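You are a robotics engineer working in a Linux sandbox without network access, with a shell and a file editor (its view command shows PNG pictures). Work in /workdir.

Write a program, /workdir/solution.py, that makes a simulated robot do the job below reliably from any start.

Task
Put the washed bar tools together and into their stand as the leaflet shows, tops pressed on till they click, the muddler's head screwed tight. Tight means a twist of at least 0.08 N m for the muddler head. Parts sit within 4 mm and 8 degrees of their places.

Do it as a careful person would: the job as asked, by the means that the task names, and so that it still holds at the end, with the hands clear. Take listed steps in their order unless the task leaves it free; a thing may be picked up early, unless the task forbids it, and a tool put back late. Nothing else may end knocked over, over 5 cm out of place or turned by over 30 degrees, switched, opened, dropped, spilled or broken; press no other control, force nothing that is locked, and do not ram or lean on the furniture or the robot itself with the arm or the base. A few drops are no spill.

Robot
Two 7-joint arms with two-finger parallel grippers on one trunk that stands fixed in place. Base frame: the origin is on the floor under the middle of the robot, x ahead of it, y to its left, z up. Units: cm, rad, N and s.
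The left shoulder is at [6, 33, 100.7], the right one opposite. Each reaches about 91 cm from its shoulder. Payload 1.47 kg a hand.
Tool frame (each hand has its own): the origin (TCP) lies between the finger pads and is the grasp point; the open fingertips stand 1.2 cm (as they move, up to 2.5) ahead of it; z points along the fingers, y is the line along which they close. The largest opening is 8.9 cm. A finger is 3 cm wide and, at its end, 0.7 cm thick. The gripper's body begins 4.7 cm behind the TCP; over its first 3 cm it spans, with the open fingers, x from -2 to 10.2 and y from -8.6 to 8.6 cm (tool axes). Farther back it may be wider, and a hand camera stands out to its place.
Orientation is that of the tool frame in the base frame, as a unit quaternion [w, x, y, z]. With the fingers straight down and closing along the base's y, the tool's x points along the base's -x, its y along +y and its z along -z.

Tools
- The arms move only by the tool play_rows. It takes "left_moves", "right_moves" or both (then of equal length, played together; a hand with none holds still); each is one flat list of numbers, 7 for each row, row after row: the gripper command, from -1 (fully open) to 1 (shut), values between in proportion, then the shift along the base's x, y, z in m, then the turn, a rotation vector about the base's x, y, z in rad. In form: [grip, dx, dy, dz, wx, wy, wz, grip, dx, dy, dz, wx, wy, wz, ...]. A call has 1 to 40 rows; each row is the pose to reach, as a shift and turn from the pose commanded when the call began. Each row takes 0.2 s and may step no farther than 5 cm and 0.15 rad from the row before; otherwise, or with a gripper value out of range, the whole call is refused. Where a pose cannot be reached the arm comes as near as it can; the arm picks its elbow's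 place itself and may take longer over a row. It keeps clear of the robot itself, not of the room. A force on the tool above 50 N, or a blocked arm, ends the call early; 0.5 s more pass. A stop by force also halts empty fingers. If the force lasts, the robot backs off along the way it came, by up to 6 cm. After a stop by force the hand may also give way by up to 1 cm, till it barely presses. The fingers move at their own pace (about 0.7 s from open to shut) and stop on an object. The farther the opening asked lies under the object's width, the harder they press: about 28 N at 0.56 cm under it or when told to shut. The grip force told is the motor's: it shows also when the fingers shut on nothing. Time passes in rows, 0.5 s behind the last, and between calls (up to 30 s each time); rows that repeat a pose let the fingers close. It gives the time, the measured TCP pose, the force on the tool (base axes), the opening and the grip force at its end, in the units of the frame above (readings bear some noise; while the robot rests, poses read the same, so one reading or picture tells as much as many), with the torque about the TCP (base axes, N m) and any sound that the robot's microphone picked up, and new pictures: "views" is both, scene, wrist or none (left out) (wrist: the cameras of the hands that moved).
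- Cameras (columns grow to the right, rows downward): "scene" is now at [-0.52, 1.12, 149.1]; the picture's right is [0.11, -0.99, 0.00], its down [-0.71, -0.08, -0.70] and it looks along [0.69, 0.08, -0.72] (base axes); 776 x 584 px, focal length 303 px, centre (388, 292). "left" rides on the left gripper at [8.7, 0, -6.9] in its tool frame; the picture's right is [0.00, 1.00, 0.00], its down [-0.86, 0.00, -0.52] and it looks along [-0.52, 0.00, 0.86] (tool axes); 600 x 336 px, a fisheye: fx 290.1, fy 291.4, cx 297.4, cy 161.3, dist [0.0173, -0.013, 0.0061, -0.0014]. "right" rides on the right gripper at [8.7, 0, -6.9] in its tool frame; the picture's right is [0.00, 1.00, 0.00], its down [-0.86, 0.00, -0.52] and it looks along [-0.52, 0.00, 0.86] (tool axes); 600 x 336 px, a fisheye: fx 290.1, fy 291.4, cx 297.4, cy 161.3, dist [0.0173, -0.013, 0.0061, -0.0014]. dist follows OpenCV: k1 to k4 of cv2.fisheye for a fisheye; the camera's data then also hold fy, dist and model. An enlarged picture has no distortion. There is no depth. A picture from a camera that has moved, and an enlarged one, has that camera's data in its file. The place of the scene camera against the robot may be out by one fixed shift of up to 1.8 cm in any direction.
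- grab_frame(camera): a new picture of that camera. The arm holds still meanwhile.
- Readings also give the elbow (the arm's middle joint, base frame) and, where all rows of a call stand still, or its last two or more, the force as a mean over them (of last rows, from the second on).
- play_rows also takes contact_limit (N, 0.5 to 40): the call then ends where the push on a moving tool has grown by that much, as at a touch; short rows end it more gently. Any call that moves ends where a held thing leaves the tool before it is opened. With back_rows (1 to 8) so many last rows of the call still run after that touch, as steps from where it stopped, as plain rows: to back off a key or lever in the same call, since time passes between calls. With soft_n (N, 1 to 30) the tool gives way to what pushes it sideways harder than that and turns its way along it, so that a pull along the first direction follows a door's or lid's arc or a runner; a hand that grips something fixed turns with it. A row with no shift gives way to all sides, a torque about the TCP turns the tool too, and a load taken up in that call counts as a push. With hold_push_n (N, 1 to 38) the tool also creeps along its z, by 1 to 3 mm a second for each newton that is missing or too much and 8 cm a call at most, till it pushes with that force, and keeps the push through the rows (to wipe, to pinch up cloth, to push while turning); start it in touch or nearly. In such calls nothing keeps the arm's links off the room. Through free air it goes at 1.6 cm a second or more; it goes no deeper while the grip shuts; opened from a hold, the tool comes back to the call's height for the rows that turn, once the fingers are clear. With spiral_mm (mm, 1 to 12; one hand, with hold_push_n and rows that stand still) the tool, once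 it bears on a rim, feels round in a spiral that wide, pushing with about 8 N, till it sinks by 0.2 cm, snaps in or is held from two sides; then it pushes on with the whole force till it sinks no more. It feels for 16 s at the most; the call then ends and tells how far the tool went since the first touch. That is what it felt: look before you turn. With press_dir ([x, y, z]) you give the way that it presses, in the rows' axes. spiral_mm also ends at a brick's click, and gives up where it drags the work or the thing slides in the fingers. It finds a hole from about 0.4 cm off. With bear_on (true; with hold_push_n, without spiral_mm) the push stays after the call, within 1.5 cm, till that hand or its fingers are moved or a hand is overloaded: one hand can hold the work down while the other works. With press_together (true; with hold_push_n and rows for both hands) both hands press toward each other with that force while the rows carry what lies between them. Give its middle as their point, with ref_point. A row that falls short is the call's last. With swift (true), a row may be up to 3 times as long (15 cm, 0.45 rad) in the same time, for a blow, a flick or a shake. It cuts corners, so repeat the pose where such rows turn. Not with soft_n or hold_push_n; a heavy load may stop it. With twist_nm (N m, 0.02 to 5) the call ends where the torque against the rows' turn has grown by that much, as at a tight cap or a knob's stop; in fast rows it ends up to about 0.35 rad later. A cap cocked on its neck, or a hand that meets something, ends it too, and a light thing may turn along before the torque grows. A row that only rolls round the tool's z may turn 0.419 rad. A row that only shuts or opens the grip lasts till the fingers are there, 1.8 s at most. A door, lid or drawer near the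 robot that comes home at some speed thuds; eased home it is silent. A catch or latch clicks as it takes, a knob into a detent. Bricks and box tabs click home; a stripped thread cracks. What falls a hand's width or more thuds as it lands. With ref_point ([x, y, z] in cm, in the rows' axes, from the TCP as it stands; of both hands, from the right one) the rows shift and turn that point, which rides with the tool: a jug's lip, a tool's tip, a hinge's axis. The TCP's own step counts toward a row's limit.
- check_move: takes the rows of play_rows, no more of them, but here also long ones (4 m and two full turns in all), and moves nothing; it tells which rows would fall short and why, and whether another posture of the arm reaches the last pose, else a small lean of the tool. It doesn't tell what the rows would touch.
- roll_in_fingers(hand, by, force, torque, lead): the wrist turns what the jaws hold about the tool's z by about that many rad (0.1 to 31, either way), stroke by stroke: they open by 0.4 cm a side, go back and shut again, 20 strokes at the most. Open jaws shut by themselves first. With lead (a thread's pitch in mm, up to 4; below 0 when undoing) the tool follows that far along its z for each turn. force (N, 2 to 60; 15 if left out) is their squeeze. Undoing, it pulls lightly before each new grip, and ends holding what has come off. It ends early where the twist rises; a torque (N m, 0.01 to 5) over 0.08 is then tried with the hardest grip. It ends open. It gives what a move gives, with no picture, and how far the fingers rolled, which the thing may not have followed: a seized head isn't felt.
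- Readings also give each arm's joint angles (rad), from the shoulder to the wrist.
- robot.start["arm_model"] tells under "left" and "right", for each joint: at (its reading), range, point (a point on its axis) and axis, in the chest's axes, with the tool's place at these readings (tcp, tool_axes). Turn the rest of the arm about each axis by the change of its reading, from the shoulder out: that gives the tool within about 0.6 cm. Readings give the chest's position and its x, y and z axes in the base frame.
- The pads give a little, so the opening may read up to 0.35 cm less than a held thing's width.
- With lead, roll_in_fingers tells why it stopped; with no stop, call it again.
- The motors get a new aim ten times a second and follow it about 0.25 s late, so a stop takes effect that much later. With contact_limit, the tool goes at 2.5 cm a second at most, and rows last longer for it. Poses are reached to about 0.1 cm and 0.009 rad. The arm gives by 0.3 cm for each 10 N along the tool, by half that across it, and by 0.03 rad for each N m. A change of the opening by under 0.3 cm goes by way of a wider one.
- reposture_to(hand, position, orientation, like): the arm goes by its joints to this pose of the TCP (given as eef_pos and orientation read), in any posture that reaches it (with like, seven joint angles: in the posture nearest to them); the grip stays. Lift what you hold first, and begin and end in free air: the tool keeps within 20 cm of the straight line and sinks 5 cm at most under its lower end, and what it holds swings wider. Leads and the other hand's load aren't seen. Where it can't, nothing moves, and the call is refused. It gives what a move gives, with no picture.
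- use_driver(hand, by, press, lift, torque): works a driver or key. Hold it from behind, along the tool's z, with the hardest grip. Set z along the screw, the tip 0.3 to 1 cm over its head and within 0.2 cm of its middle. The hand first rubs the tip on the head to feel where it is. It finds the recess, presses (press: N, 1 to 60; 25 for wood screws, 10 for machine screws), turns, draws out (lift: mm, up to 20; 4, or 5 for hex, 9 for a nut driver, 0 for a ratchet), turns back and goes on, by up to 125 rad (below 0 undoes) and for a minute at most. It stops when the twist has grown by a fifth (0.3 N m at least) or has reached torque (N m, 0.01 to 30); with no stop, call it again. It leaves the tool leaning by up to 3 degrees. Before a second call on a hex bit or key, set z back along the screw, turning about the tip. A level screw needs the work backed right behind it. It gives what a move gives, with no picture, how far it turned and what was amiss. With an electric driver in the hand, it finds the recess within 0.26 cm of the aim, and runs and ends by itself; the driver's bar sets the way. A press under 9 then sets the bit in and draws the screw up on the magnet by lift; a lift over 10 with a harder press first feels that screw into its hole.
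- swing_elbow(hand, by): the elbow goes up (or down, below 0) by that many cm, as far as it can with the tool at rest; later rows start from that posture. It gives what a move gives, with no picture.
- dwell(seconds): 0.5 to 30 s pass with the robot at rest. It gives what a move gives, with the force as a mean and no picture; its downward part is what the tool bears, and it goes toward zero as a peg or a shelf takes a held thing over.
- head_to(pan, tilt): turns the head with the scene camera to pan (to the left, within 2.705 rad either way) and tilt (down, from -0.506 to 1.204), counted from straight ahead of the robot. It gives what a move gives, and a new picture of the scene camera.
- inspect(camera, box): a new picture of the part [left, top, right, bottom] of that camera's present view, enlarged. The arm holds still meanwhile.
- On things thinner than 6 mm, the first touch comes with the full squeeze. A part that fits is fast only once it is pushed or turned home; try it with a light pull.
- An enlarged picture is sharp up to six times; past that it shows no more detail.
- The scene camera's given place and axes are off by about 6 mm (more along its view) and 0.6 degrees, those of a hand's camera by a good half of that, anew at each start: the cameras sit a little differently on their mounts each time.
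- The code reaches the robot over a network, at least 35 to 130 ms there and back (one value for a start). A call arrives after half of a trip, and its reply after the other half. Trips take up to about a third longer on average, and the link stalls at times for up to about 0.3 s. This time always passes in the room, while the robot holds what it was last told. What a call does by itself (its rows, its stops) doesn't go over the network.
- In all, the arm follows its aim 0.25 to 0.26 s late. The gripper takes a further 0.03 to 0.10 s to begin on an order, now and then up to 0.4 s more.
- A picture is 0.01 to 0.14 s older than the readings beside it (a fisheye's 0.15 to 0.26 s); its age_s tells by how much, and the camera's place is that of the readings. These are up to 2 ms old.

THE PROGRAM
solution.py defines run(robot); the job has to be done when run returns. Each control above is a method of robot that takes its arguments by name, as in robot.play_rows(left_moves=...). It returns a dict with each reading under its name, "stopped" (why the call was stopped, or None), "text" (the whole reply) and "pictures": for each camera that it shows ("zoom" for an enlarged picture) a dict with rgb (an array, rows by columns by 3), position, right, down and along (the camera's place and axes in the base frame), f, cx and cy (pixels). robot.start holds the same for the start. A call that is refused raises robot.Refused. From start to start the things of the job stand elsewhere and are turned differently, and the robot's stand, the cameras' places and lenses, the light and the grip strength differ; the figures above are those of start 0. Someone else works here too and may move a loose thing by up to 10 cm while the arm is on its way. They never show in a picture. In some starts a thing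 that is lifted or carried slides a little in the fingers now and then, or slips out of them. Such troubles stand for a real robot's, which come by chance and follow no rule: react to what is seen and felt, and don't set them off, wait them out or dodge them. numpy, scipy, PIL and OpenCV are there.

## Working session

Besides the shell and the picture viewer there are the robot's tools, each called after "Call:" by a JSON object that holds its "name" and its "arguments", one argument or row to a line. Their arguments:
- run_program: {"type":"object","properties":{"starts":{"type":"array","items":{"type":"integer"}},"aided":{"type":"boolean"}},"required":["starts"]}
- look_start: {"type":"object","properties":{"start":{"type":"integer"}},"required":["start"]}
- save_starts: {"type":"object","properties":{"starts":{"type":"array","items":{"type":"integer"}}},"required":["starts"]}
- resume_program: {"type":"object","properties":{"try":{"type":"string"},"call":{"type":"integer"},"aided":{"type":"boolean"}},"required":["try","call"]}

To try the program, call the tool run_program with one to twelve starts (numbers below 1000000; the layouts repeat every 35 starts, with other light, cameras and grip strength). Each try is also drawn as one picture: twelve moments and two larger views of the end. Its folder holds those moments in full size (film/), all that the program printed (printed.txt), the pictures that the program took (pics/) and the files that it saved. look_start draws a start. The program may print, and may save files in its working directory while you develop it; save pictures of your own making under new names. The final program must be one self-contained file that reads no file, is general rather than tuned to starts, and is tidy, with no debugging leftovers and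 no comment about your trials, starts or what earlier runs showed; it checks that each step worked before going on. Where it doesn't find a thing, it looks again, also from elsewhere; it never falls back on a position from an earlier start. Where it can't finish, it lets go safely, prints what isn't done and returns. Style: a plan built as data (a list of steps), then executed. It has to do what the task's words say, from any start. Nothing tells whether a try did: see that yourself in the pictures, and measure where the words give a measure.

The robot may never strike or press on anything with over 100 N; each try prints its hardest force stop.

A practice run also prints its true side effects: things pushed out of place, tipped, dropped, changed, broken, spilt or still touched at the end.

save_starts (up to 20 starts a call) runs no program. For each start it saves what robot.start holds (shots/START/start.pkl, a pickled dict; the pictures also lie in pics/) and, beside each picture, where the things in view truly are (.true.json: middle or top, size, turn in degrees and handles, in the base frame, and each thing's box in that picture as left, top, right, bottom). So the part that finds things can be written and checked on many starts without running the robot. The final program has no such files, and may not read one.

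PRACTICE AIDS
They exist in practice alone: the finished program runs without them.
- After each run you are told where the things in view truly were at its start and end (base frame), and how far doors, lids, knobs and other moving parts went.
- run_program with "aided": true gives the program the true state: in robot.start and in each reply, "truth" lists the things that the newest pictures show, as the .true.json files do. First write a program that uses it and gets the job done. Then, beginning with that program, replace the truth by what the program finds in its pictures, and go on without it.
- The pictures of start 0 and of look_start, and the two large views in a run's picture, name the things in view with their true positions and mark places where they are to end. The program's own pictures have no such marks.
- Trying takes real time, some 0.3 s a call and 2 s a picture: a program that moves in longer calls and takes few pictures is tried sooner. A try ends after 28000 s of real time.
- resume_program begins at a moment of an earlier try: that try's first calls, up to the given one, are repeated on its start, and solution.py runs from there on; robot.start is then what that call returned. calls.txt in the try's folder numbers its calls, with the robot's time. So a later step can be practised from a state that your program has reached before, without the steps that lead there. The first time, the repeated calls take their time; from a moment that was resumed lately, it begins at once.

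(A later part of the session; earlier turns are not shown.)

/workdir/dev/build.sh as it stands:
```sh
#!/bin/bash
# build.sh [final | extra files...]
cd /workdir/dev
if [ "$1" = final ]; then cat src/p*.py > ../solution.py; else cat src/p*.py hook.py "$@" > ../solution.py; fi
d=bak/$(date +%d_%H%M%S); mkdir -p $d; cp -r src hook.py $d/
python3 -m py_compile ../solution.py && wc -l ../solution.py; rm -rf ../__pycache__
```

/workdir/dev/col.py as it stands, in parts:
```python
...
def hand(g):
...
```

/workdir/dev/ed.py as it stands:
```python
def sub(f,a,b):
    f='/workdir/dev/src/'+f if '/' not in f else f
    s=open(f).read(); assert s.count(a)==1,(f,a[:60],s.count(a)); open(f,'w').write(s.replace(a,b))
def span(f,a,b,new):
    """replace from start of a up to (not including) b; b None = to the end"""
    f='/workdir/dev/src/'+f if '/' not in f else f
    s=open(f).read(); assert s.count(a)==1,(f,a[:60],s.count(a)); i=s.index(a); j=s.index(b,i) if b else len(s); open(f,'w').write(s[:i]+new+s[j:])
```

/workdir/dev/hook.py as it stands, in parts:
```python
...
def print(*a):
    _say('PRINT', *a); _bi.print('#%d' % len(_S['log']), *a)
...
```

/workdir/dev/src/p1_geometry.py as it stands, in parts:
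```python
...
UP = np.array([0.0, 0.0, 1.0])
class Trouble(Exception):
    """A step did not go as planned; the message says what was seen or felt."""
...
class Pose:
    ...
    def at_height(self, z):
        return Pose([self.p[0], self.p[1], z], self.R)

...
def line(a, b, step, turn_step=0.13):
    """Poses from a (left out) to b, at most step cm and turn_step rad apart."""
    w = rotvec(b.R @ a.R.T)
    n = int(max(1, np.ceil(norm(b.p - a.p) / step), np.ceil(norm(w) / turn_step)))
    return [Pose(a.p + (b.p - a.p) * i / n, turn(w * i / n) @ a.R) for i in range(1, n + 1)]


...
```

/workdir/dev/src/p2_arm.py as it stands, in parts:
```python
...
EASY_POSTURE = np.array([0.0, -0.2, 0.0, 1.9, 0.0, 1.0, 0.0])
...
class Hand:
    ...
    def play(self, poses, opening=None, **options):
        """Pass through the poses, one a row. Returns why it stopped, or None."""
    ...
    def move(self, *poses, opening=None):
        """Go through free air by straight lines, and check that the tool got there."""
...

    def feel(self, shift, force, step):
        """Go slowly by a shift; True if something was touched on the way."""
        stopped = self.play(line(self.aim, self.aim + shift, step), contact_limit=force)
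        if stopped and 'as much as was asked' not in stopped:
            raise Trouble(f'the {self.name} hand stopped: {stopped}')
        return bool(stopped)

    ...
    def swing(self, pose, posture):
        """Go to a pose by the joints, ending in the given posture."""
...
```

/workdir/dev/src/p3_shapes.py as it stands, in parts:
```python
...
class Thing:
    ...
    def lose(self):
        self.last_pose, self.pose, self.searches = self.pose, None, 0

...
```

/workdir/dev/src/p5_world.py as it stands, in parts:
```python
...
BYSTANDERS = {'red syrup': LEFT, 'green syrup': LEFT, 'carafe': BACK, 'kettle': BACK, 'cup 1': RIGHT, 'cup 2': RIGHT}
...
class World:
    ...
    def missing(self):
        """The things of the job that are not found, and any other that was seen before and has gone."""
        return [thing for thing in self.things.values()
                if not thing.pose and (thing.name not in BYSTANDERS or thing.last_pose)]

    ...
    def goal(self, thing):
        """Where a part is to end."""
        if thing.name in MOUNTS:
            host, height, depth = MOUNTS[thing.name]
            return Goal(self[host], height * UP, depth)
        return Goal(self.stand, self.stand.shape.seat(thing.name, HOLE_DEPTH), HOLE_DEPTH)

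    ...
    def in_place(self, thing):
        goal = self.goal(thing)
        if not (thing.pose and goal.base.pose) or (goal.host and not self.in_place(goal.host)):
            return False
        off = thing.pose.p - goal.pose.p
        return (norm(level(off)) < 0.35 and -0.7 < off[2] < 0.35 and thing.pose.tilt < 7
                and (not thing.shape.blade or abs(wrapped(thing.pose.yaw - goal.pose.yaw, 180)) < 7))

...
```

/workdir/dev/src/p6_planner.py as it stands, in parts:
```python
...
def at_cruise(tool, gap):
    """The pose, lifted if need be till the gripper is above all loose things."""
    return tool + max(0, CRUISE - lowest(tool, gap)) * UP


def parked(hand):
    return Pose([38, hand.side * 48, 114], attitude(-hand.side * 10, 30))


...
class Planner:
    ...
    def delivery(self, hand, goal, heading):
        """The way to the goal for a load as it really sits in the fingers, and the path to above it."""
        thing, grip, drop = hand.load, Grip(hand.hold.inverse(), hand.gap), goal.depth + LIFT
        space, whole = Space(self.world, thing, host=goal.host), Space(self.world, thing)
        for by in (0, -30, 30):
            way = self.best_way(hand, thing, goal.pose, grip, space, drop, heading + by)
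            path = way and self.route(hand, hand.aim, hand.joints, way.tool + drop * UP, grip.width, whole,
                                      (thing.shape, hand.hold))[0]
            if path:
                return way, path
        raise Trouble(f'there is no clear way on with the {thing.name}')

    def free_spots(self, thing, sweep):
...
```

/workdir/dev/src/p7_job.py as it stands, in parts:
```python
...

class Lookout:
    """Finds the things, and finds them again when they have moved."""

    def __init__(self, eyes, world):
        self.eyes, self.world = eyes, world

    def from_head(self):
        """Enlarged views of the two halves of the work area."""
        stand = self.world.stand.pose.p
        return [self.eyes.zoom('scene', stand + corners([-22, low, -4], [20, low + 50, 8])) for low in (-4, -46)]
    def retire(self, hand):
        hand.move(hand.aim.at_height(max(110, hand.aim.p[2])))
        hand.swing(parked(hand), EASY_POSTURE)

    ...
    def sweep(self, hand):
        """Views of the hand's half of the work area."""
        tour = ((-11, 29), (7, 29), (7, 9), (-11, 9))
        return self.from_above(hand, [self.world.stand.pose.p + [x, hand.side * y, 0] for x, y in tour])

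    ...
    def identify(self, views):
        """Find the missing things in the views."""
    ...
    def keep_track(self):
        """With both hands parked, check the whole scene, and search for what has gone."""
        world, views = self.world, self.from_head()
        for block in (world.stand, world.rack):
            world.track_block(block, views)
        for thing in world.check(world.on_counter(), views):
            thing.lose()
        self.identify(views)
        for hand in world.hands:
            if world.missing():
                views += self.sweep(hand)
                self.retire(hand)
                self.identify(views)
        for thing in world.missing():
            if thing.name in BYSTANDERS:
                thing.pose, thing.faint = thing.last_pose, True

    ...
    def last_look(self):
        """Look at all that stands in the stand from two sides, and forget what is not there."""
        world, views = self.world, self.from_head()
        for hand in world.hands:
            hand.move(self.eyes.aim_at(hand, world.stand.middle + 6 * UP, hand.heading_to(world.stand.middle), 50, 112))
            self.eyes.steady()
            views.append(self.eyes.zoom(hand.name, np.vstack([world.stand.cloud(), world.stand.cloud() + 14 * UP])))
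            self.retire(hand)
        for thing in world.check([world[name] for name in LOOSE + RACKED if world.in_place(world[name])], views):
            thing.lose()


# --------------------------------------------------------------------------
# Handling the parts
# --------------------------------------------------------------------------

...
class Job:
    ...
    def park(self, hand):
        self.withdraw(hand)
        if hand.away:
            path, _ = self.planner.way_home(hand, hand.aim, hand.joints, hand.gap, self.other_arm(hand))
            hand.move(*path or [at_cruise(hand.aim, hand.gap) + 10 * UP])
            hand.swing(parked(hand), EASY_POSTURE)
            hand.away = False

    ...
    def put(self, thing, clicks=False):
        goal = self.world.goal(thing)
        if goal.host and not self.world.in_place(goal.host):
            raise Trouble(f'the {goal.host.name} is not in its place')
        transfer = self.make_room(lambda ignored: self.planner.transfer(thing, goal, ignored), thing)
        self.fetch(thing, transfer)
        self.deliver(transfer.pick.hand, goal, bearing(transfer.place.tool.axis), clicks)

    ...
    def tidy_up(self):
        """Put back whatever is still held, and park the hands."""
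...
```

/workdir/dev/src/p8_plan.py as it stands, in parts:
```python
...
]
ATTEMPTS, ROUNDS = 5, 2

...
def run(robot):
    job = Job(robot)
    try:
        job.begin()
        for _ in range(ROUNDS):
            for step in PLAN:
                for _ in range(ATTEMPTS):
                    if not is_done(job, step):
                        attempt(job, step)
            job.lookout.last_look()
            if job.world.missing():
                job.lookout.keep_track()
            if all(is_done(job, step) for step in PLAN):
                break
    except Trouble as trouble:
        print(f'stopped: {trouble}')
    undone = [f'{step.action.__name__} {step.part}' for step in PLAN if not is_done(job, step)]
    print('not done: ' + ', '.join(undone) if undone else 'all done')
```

```bash
cd /workdir/dev; cat hook.py; echo ------; cat drop.py; echo -----; cat dd.py; echo -----; cat u6.py; echo ----; cat rp.py; echo ----; cat lib.py; ls; ls /workdir
```

```text
# ---- development hook: logging only ----
import pickle as _pk, time as _tm, traceback as _tb, builtins as _bi
_S = dict(job=None, log=[], t0=_tm.time(), out=open('trace.txt', 'w'))
def _say(*a):
    job = _S['job']
    _bi.print('#%d t%.0f' % (len(_S['log']), job.link.readings.get('t', 0) if job else 0), *a, file=_S['out'], flush=True)
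def print(*a):
    _say('PRINT', *a); _bi.print('#%d' % len(_S['log']), *a)
def _P(p): return None if p is None else (p.p.copy(), p.R.copy())
def _f(p): return 'None' if p is None else '[%.2f %.2f %.2f] tilt %.1f yaw %.0f' % (*p.p, p.tilt, p.yaw)
def _snap():
    j = _S['job']
    return dict(things={n: _P(t.pose) for n, t in j.world.things.items()}, mounts={n: _P(c.mount) for n, c in j.eyes.cameras.items()},
                hands={h.name: (h.load and h.load.name, _P(h.hold), _P(h.aim)) for h in j.hands}, fast=[t.name for t in j.fastened])
_call = Link.call
def _call2(self, name, **k):
    snap = _snap()
    try: r = _call(self, name, **k)
    except Trouble as e:
        _say('REFUSED', name, e); raise
    rec = {a: b for a, b in r.items() if a != 'pictures'}
    rec['pictures'] = {c: {a: b for a, b in p.items() if a != 'rgb'} for c, p in (r.get('pictures') or {}).items()}
    _S['log'].append(dict(name=name, args=k, reply=rec, snap=snap))
    heard = [l for l in r['text'].splitlines() if l.startswith('heard')]
    if heard or r.get('stopped') or 'hold_push_n' in k or 'twist_nm' in k:
        h = 'left' if 'left_moves' in k or k.get('hand') == 'left' else 'right'
        _say('  ', name, h, {a: b for a, b in k.items() if 'moves' not in a and a != 'press_dir'}, heard, (r.get('stopped') or '')[:90], r.get(h + '_eef_pos'), 'F', r.get(h + '_wrist_force'), 'T', r.get(h + '_torque'), 'g', r.get(h + '_finger_gap'))
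    return r
Link.call = _call2
def _wrap(cls, name, show):
    old = getattr(cls, name)
    def new(*a, **k):
        t = _tm.time(); r = old(*a, **k)
        try:
            s = show(r, *a, **k)
            if s: _say(name, s, '(%.0fs)' % (_tm.time() - t))
        except Exception: _say(_tb.format_exc())
        return r
    setattr(cls, name, new)
def _truth(thing):
    if not thing.pose: return ''
    T = [t for e in _S['log'][-2:][::-1] for t in e['reply'].get('truth') or []]
    T = [t for t in T if thing.kind.split()[-1] in t['name']]
    t = min(T, key=lambda t: norm(np.array(t['centre']) - thing.middle), default=None)
    return '' if not t else 'TRUE d%s yaw %s %s' % (np.round(thing.middle - t['centre'], 2), t['yaw'] + 90, {a: b for a, b in t.items() if 'tilt' in a or 'lean' in a})
def _way(w): return '%s p%.0f h%.0f r%.1f o%.1f' % (w.hand.name, 180 - w.tool.tilt, bearing(w.tool.axis), w.room, w.opening)
_fit = fit
def fit(*a, **k):
    r = _fit(*a, **k); _S['best'] = max(_S.get('best', -1), r.score); _S['n'] = _S.get('n', 0) + 1; _S['last'] = r.score; return r
_rl = World.refit_load
def _rl2(self, hand, views):
    old = hand.pose @ hand.hold; _S['best'] = -1; _S['n'] = 0
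    try: _rl(self, hand, views)
    finally:
        new = hand.pose @ hand.hold
        _say('in hand', hand.load.name, _f(new), 'moved', np.round(new.p - old.p, 2), 'score %.2f n%d' % (_S['best'], _S['n']), _truth(hand.load))
World.refit_load = _rl2
_wrap(Planner, 'transfer', lambda r, s, thing, *a: thing.name + ' ' + (_way(r.pick) + ' -> ' + _way(r.place) if r else 'NONE'))
_wrap(Planner, 'screwing', lambda r, *a: ' | '.join(_way(w) + ' arc %d' % w.arc for w in r) if r else 'NONE')
_rf = World.refit
def _rf2(*a, **k):
    r = _rf(*a, **k); _S['last'] = r.score; return r
World.refit = _rf2
_wrap(Lookout, 'confirm', lambda r, s, hand, thing: '%s %s score %.2f %s stand %s' % (thing.name, _f(thing.pose), _S['last'], _truth(thing), np.round(s.world.stand.pose.p[:2], 2)))
_id = Lookout.identify
def _id2(s, views):
    m = s.world.missing(); t = _tm.time(); _id(s, views)
    if m: _say('identify', [(x.name, _f(x.pose), x.faint) for x in m] if len(m) < 6 else [x.name for x in s.world.missing()], '(%.0fs)' % (_tm.time() - t))
Lookout.identify = _id2
_wrap(Job, 'twist', lambda r, s, *a: '%.3f screwed %d' % (r, s.screwed))
_wrap(Lookout, 'last_look', lambda r, s: 'missing %s' % [t.name for t in s.world.missing()])
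_wrap(Lookout, 'survey', lambda r, s: '\n' + '\n'.join('      %s %s' % (n, _f(t.pose)) for n, t in s.world.things.items()))
_wrap(Job, 'lower', lambda r, s, hand, goal: '%s %s short %.2f off %s' % (hand.load.name, r, s.short_of(hand, goal), np.round(((hand.pose @ hand.hold).p - goal.pose.p)[:2], 2)))
_wrap(Job, 'close_on', lambda r, s, hand, thing, width: '%s gap %.2f of %.2f F%s' % (thing.name, hand.gap, width, hand.reading('wrist_force')))
_init = Job.__init__
def _init2(self, robot):
    _init(self, robot); _S['job'] = self
Job.__init__ = _init2
_att = attempt
def attempt(job, step):
    _say('=====', step.action.__name__, step.part); _att(job, step); _dump(job.link.robot)
def _dump(robot):
    st = {a: b for a, b in robot.start.items() if a != 'pictures'}
    st['pictures'] = {c: {a: b for a, b in p.items() if a != 'rgb'} for c, p in robot.start['pictures'].items()}
    _pk.dump(dict(start=st, log=_S['log'], end=_snap()), open('log.pkl', 'wb'))
_run = run
def run(robot):
    try: _run(robot)
    except Exception:
        _say(_tb.format_exc()); _bi.print(_tb.format_exc()[-400:])
    finally:
        import resource; _dump(robot); _say('real time %.0f s cpu %.0f s mem %.0f MB' % (_tm.time() - _S['t0'], _tm.process_time(), resource.getrusage(0).ru_maxrss / 1e3))
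------


import os, random
def _variant():
    for i in range(999):
        try: os.makedirs(f'/tmp/var/{i}'); return i
        except FileExistsError: pass
_TN={'brass shaker body':'body','bitters bottle':'bottle','wooden muddler handle':'handle','large thimble measure':'large thimble','small thimble measure':'small thimble','brass stirrer':'stirrer','cocktail pick':'pick','julep strainer':'julep','lemon reamer':'reamer','brass strainer top':'top','brass shaker cap':'cap','muddler head':'head'}
def _let_fall(hand, path, rnd):
    rows = []
    for a, b in zip([hand.aim, *path], path): rows += rows[-1:] + line(a, b, 2.5)
    rows = rows[:38]; k = rnd.randrange(len(rows)); rows = rows[:k + 4] + [rows[:k + 4][-1]]
    op = min(hand.gap + 1.5, FULL_GAP)
    flat = [np.r_[1 if i < k else 1 - 2 * op / FULL_GAP, (p.p - hand.aim.p) / 100, rotvec(p.R @ hand.aim.R.T)] for i, p in enumerate(rows)]
    hand.link.call('play_rows', **{f'{hand.name}_moves': np.ravel(flat).tolist()})
    thing = hand.load; hand.aim = hand.pose; hand.opening = op; thing.pose = hand.pose @ hand.hold; hand.load = None; thing.lose()
    _say('DROP', thing.name, k, 'at', _f(rows[k] @ hand.hold), 'last', _f(thing.last_pose))
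def _from_truth(job, views, n0):
    T = {}
    for e in _S['log'][n0:]:
        for t in e['reply'].get('truth') or []: T[(t['name'], tuple(np.round(t['centre'])))] = t
    for thing in job.world.things.values():
        mine = [t for t in T.values() if _TN.get(t['name']) == thing.kind]
        if not mine or (thing.pose and any(norm(thing.middle - t['centre']) < 0.8 for t in mine)): continue
        mine = [t for t in mine if not any(o.kind == thing.kind and norm(o.middle - t['centre']) < 0.8 for o in job.world.known(thing))]
        if not mine: continue
        t = mine[0]; c = thing.shape.centre
        poses = [Pose(t['centre'], about_z(h) @ about_y(t['tilt']) @ about_z(s)) @ Pose(-c) for h in range(0, 360, 5) for s in ((0, 45, 90, 135) if thing.shape.blade else (0,))]
        thing.pose = max(poses, key=lambda p: sum(v.support(thing.shape, p, (), 2).sum() for v in views))
        _say('TRUTH', thing.name, t['centre'], t['tilt'], 'heading %.0f' % bearing(thing.pose.axis)); _bi.print(thing.name, t['centre'][2], t['tilt'], end='; ')
def run(robot):
    v = _variant(); rnd = random.Random(v)
    kinds = ['body', 'top', 'cap', 'stirrer 2', 'julep', 'reamer', 'handle', 'bottle', 'pourer', 'head', 'large thimble', 'small thimble', 'pick 1', 'pick 4', 'stirrer 1', 'pick 2']
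    names = [kinds[(v * 3 + i * 3 + v // 5) % 16] for i in range(6)]
    job = Job(robot); world = job.world
    try:
        job.begin()
        for name in names:
            thing = world[name]
            try:
                if not thing.pose or thing.pose.tilt > 10: continue
                base, z = name, 0
                while base in MOUNTS: base, z = MOUNTS[base][0], z + MOUNTS[base][1]
                goal = Goal(world.stand, world.stand.shape.seat(base, HOLE_DEPTH) + z * UP, MOUNTS[name][2] if z else HOLE_DEPTH)
                tr = job.planner.transfer(thing, goal)
                if not tr: continue
                hand = tr.pick.hand; job.fetch(thing, tr)
                _let_fall(hand, job.planner.delivery(hand, goal, bearing(tr.place.tool.axis))[1], rnd)
                n0 = len(_S['log']); views = [job.eyes.whole(hand.name)]
                hand.move(hand.aim.at_height(max(110, hand.aim.p[2]))); hand.grip(FULL_GAP); job.tidy_up(); n0 = len(_S['log'])
                views = job.lookout.from_head()
                views += job.lookout.from_above(hand, [thing.last_pose.p + d for d in ([-3, 4, 0], [3, -4, 0])])
                job.lookout.retire(hand)
                _from_truth(job, views, n0); _dump(robot)
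            except Trouble as e:
                print(name, e); job.tidy_up()
        _say('SWEEP')
        for hand in job.hands: job.lookout.sweep(hand); job.lookout.retire(hand)
    except Exception:
        _say(_tb.format_exc()); _bi.print(_tb.format_exc()[-400:])
    finally: _dump(robot)
-----
from rp import *
import re
def drops(run):
    """Each test drop: name, state index, views before/after."""
    R=Rec(run); out=[]; lines=open(f'../runs/{run}/trace.txt').read().splitlines()
    heads=[i+1 for i,e in enumerate(R.log) if e['name']=='inspect' and e['args']['camera']=='scene' and R.log[i-1]['name']=='inspect' and R.log[i-1]['args']['camera']=='scene']
    for l in lines:
        m=re.match(r'#(\d+) t\d+ DROP (.*?) \d+ at',l)
        if not m: continue
        n=int(m[1]); after=[h for h in heads if h>n]
        if not after: continue
        a=after[0]; b=[h for h in heads if h<n][-1]
        wr=[i+1 for i,e in enumerate(R.log) if e['name']=='grab_frame' and i+1>a][:2]
        end=wr[-1]+2
        out.append(dict(R=R,run=run,name=m[2],n=n,before=(b-1,b),after=(a-1,a),wrist=wr,end=end))
    return out
RUNS=['014_start%d'%s for s in (3,6,7,8,10,11,12,14,16,17)]
-----
from dd import *
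import sys
def rewarp(B,A):
    """earlier view B resampled into A's pixels"""
    uv=np.mgrid[:A.size[1],:A.size[0]][::-1].transpose(1,2,0).reshape(-1,2)
    m=B.project(A.pose.p+50*A.rays(uv)).reshape(A.size[1],A.size[0],2).astype(np.float32); B.image=cv2.remap(B.image,m,None,cv2.INTER_LINEAR,borderMode=cv2.BORDER_REPLICATE); return B
def pinhole(v,point,half):
    """a software enlargement of a fisheye view"""
    import copy
    d=unit(point-v.pose.p); x=unit(np.cross(v.pose.R[:,1],d)); R=np.column_stack([x,np.cross(d,x),d]); n=420; f=n/2/(half/norm(point-v.pose.p))
    uv=np.mgrid[:n,:n][::-1].transpose(1,2,0).reshape(-1,2); rays=np.c_[(uv-n/2+.5)/f,np.ones(len(uv))]@R.T
    m=v.project(v.pose.p+30*rays).reshape(n,n,2).astype(np.float32)
    w=View(dict(rgb=cv2.remap(v.rgb,m,None,cv2.INTER_CUBIC,borderMode=cv2.BORDER_REPLICATE),position=v.pose.p,right=R[:,0],down=R[:,1],along=R[:,2],f=f,cx=n/2,cy=n/2),Camera(v.camera.name,.4),v.limbs); w.n=v.n; return w
def cases(runs):
    for run in runs:
        for d in drops(run):
            R=d['R']; R.at(min(d['end'],len(R.log))); t=R.w[d['name']]; d['true']=t.pose
            tr=[x for n in (*d['after'],*d['wrist']) for x in R.log[n-1]['reply'].get('truth') or [] if t.pose and TN[x['name']]==t.kind and norm(t.middle-x['centre'])<.3]
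            if t.pose and t.pose.p[2]<70: continue
            R.at(d['n']-2); last=t.pose; R.at(d['after'][0]-1); t.last_pose=last; t.pose=None
            H=[R.view(a) for a in d['after']]
            for A,b in zip(H,d['before']): A.mark_changes(R.view(b) if R.log[b-1]['args']==R.log[A.n-1]['args'] else rewarp(R.view(b),A))
            yield d,R,t,H,[R.view(n) for n in d['wrist']]
if __name__=='__main__':
    ims=[]
    for d,R,t,H,W in cases(RUNS[int(sys.argv[1])::2]):
        t0=time.time(); oth=R.w.known(t); true=d['true']; tm=true and true.apply(t.shape.centre)
        G=[]
        for v in H:
            if v.novel.sum()>30: G+=[(sketch_support(v,t.shape,p.apply(t.shape.centre)[None],p.axis[None],.12)[0]/(1+(norm((p.p-t.last_pose.p)[:2])/35)**2),p,v) for p in tumbled_poses(t.shape,[v],v,v.novel,3)]
        G.sort(key=lambda g:-g[0]); t1=time.time()
        if not G: print(d['run'],t.name,'no change'); continue
        s,p,v=G[0]; m=p.apply(t.shape.centre)
        Z=[pinhole(w,m,t.shape.bound+4) for w in W]
        for z in Z: z.mark_known(oth)
        P=tumbled_poses(t.shape,[v]+Z,v,v.novel,5); t2=time.time()
        F=[fit(t.shape,spun(p,a),[v]+Z,(1,1,1,.2,.2,.3 if t.shape.blade else 0),(.3,.15,.08),oth,p@Pose(t.shape.centre)) for p in P for a in((0,45,90,135) if t.shape.blade else(0,))]
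        F=[f for f in F if f.pose.apply(t.shape.skin)[:,2].min()>COUNTER-.4 and not R.w.collides(t,f.pose)] or F
        b=best_of(F); bm=b.pose.apply(t.shape.centre)
        print(d['run'][4:],t.name,'head %.2f err %s'%(s,true and '%.1f'%norm(m-tm)),'| fit %.2f'%b.score,true and 'err %.2f ang %.0f tilt %.0f/%.0f'%(norm(bm-tm),np.degrees(np.arccos(np.clip(b.pose.axis@true.axis,-1,1))),b.pose.tilt,true.tilt),np.round([f.score for f in F],2)[:6],'%.0f %.0f %.0fs'%(t1-t0,t2-t1,time.time()-t2),flush=True)
        ims+=[sup(x,t,oth,n=200,pose=b.pose,pad=1.5) for x in (v,Z[0])]
    save(tile(ims,8),'/tmp/a%s.png'%sys.argv[1])
----
from lib import *
import os
class Rec:
    """Replays a logged try: job.link.call returns the recorded replies."""
    class Refused(Exception): pass
    def __init__(s,run):
        s.dir=f'/workdir/runs/{run}'; d=pickle.load(open(s.dir+'/log.pkl','rb')); s.log=d['log']; s.end=d['end']; s.file=dict(zip([0]+s.pics(),sorted({int(f.split('_')[0]) for f in os.listdir(s.dir+'/pics')}))); s.start=s.withpics(d['start'],0); s.n=0
        s.job=Job(s); s.w=s.job.world
        n=[i for i,e in enumerate(s.log) if e['name']=='head_to'][0]+1; s.at(n-1); s.job.eyes.turn_head(0,0)
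    def withpics(s,r,n):
        r=dict(r); r['pictures']={c:dict(p,rgb=cv2.imread(f'{s.dir}/pics/{s.file[n]:03d}_{c}.png')[...,::-1].copy()) for c,p in r['pictures'].items()}; return r
    def __getattr__(s,name):
        def f(**k):
            e=s.log[s.n]; s.n+=1; assert e['name']==name,(s.n,e['name'],name); return s.withpics(e['reply'],s.n)
        return f
    def at(s,n):
        """State just before call n+1."""
        s.n=n; j=s.job; sn=s.log[n]['snap'] if n<len(s.log) else s.end; P=lambda p:p and Pose(*p)
        for k,p in sn['things'].items(): j.world[k].pose=P(p)
        for k,p in sn['mounts'].items(): j.eyes.cameras[k].mount=P(p)
        for h in j.hands:
            l,ho,aim=sn['hands'][h.name]; h.load=l and j.world[l]; h.hold=P(ho); h.aim=P(aim)
        j.link.readings=next((e['reply'] for e in s.log[:n][::-1] if 'left_eef_pos' in e['reply']),s.start)
        return j
    def view(s,n):
        """The view of call n (state must be set by at())."""
        e=s.log[n-1]; r=s.withpics(e['reply'],n); old=s.job.link.readings
        s.job.link.readings=next((e['reply'] for e in s.log[:n][::-1] if 'left_eef_pos' in e['reply']),s.start)
        v=s.job.eyes._view(e['args'].get('camera','scene'),list(r['pictures'].values())[0]); s.job.link.readings=old; v.truth=r.get('truth'); v.n=n; return v
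    def pics(s): return [i+1 for i,e in enumerate(s.log) if e['reply']['pictures']]
def sup(v,t,others,n=300,pad=1.25,pose=None):
    pose=pose or t.pose; uv=v.project(pose.apply(t.shape.skin)); uv=np.clip(uv,-20,v.size+20); c=(uv.min(0)+uv.max(0))/2; h=(uv.max(0)-uv.min(0)).max()/2*pad+3; sc=n/2/h
    M=np.array([[sc,0,n/2-sc*c[0]],[0,sc,n/2-sc*c[1]]]); im=cv2.warpAffine(gam(np.clip(v.rgb,0,255),.7),M,(n,n),flags=cv2.INTER_CUBIC)
    o=[x for x in others if x is not t]; s=v.support(t.shape,pose,o)
    for u,a in zip(v.outline(t.shape,pose,o)[1]*sc+M[:,2],s): cv2.circle(im,(int(u[0]*16),int(u[1]*16)),12,(0,255,0) if a>.4 else (255,0,255),-1,cv2.LINE_AA,4)
    cv=v.colour_votes(t.shape,pose,o)
    cv2.putText(im,'%s #%s e%.2f n%d c%d/%d'%(t.name,getattr(v,'n',''),s.mean() if len(s) else 0,len(s),cv.sum(),cv.size),(2,12),0,.42,(255,255,0)); return im
----
import glob,pickle,sys,time
for f in sorted(glob.glob('/workdir/dev/src/p*.py')): exec(compile(open(f).read(),f,'exec'))
from cam import tile,save,gam,grid
np.set_printoptions(linewidth=200,suppress=True,precision=3)
TN={'brass shaker body':'body','bitters bottle':'bottle','wooden muddler handle':'handle','large thimble measure':'large thimble','small thimble measure':'small thimble','brass stirrer':'stirrer','cocktail pick':'pick','julep strainer':'julep','lemon reamer':'reamer','brass strainer top':'top','brass shaker cap':'cap','muddler head':'head'}
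def qpose(st,h):
    w,x,y,z=st[h+'_orientation']; return Pose(st[h+'_eef_pos'],Rotation.from_quat([x,y,z,w]).as_matrix())
def load(run):
    L=pickle.load(open(f'/workdir/runs/{run}/log.pkl','rb')); C={'scene':Camera('scene',1.5),'left':Camera('left',.4),'right':Camera('right',.4)}; V=[]
    for e in L:
        g=[(qpose(e['state'],h),gripper(e['state'][h+'_finger_gap']),.03) for h in('left','right')] if e['state'] else []
        v=View(e['pic'],C[e['cam']],g); v.tag=e['tag']; v.truth=e['truth']; v.state=e['state']; V.append(v)
    return V,C
def truths(s):
    from g4 import truth
    out=[]
    for t in truth(s):
        k=TN[t['name']]; out.append(Thing(k,Pose([*t['centre'][:2],t['foot_top_z'][0]],about_z(t['yaw']+90 if k in('stirrer','julep') else 0))))
    return out
def draw(v,things,others=(),sc=1,col=(0,255,0),g=.7):
    im=gam(np.clip(v.rgb,0,255),g)
    if sc!=1: im=cv2.resize(im,None,fx=sc,fy=sc,interpolation=cv2.INTER_CUBIC)
    for t in things:
        _,uv,_=v.outline(t.shape,t.pose,[o for o in others if o is not t])
        for u in (uv+.5)*sc-.5: im[int(round(u[1])),int(round(u[0]))]=col
    return im
def crop(v,t,others=(),n=300,pad=1.25):
    uv=v.project(t.cloud()); c=(uv.min(0)+uv.max(0))/2; h=(uv.max(0)-uv.min(0)).max()/2*pad+3; sc=n/2/h
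    M=np.array([[sc,0,n/2-sc*c[0]],[0,sc,n/2-sc*c[1]]]); im=cv2.warpAffine(gam(np.clip(v.rgb,0,255),.7),M,(n,n),flags=cv2.INTER_CUBIC)
    for u in v.outline(t.shape,t.pose,[o for o in others if o is not t])[1]*sc+M[:,2]: cv2.circle(im,(int(u[0]*16),int(u[1]*16)),10,(0,255,0),-1,cv2.LINE_AA,4)
    return im
S0={0:(71.4,6.8),1:(60.2,5.6),2:(66,6),3:(61.6,-1.8),4:(72,-4),5:(71.2,6.2),6:(66.2,2.8),7:(70.2,-9.2),8:(61.8,3.4),9:(66.4,7.8)}
def loadcal(s):
    out=pickle.load(open('/workdir/dev/cal011.pkl','rb')); V,C=load(f'011_start{s}')
    for k in C: C[k].mount=Pose(*out[s][2][k])
    return V,C,Thing('stand',Pose(*out[s][:2]))
def rect(v,frame,xr,yr,sc,g=.7):
    Y,X=np.meshgrid(np.arange(yr[1],yr[0],-1/sc),np.arange(xr[1],xr[0],-1/sc)); uv=v.project(frame.apply(np.stack([X,Y,0*X],-1))).astype(np.float32)
    return gam(np.clip(cv2.remap(v.rgb,uv,None,cv2.INTER_CUBIC),0,255),g)
def scene(s):
    V,C,st=loadcal(s); T=truths(s); j=[t for t in T if t.kind=='julep'][0]; W=[v for v in V if v.tag in('over','half','cal')]
    rk=Thing('rack'); rk.pose=fit(rk.shape,Pose([*j.pose.p[:2],83.8],j.pose.R),W,(1,1,0,0,0,.1),others=T).pose
    T.append(Thing('pourer',rk.pose@Pose(rk.shape.seat('pourer',1.6))))
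    return V,C,st,rk,T,W
bak
base.py
base2.py
build.sh
cal0.pkl
cal011.pkl
cam.py
col.py
dd.py
drop.py
e1.py
e10.py
e2.py
e3.py
e4.py
e5.py
e6.py
e7.py
e8.py
e9.py
ed.py
f1.py
g1.py
g2.py
g3.py
g4.py
hook.py
inst.py
k2.py
kin.py
lib.py
prof.py
rp.py
sheet.py
src
stands.pkl
t1.py
t10.py
t2.py
t3.py
t4.py
t5.py
t6.py
t7.py
t8.py
t9.py
u1.py
u2.py
u3.py
u4.py
u5.py
u6.py
u7.py
v1.py
v2.py
v3.py
v4.py
var.py
dev
pics
runs
shots
solution.py
start0
```

```bash
cd /workdir/dev; cat > /tmp/e1.py <<'EOF'
from ed import *
span('p8_plan.py','ATTEMPTS, ROUNDS = 5, 2','def run(robot):','''ATTEMPTS, ROUNDS = 6, 3


def is_done(job, step):
    thing = job.world[step.part]
    return job.world.in_place(thing) and (step.action is Job.put or thing in job.fastened)


def is_ready(job, step):
    """Whether the step's part is in sight, and what it goes on is in place."""
    thing = job.world[step.part]
    host = job.world.goal(thing).host
    return thing.pose and (not host or job.world.in_place(host))


def attempt(job, step):
    try:
        step.action(job, job.world[step.part])
    except Trouble as trouble:
        print(f'{step.part}: {trouble}')
    job.tidy_up()
    job.lookout.keep_track()


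''')
sub('p8_plan.py','''                    if not is_done(job, step):
                        attempt(job, step)
            job.lookout.last_look()
            if job.world.missing():
                job.lookout.keep_track()
''','''                    if is_ready(job, step) and not is_done(job, step):
                        attempt(job, step)
            job.lookout.last_look()
''')
sub('p7_job.py','''            if world.missing():
                views += self.sweep(hand)
                self.retire(hand)
                self.identify(views)
        for thing in world.missing():
            if thing.name in BYSTANDERS:''','''            if any(thing.searches < SEARCHES for thing in world.missing()):
                views += self.sweep(hand)
                self.retire(hand)
                self.identify(views)
        for thing in world.missing():
            thing.searches += 1
            if thing.name in BYSTANDERS:''')
sub('p7_job.py','''class Lookout:
''','''SEARCHES = 2


class Lookout:
''')
sub('p7_job.py','''if world.in_place(world[name])], views):
            thing.lose()
''','''if world.in_place(world[name])], views):
            thing.lose()
        if world.missing():
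            for thing in world.missing():
                thing.searches = 0
            self.keep_track()
''')
sub('p7_job.py','''        hand.move(hand.aim.at_height(max(110, hand.aim.p[2])))
''','''        hand.rise(110)
''')
sub('p7_job.py','''            hand.move(*path or [at_cruise(hand.aim, hand.gap) + 10 * UP])
            hand.swing(parked(hand), EASY_POSTURE)
''','''            if path:
                hand.move(*path)
            self.lookout.retire(hand)
''')
sub('p7_job.py','''        if goal.host and not self.world.in_place(goal.host):
            raise Trouble(f'the {goal.host.name} is not in its place')
''','')
sub('p2_arm.py','''    def feel(self, shift, force, step):''','''    def rise(self, z):
        """Go up to a height, or as near to it as the arm gets."""
        if self.aim.p[2] < z:
            self.play(line(self.aim, self.aim.at_height(z), 4.0))
            self.aim = self.pose

    def feel(self, shift, force, step):''')
EOF
python3 /tmp/e1.py 2>&1 || PYTHONPATH=$PYTHONPATH:/workdir/dev python3 /tmp/e1.py; ./build.sh; ls ../runs | tail -3; df -h /workdir | tail -1; du -sh ../runs
```

```text
Traceback (most recent call last):
  File "/tmp/e1.py", line 1, in <module>
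    from ed import *
ModuleNotFoundError: No module named 'ed'
2183 ../solution.py
014_start6
014_start7
014_start8
/dev/vda        252G  3.3G   78G   5% /
1.8G	../runs
```

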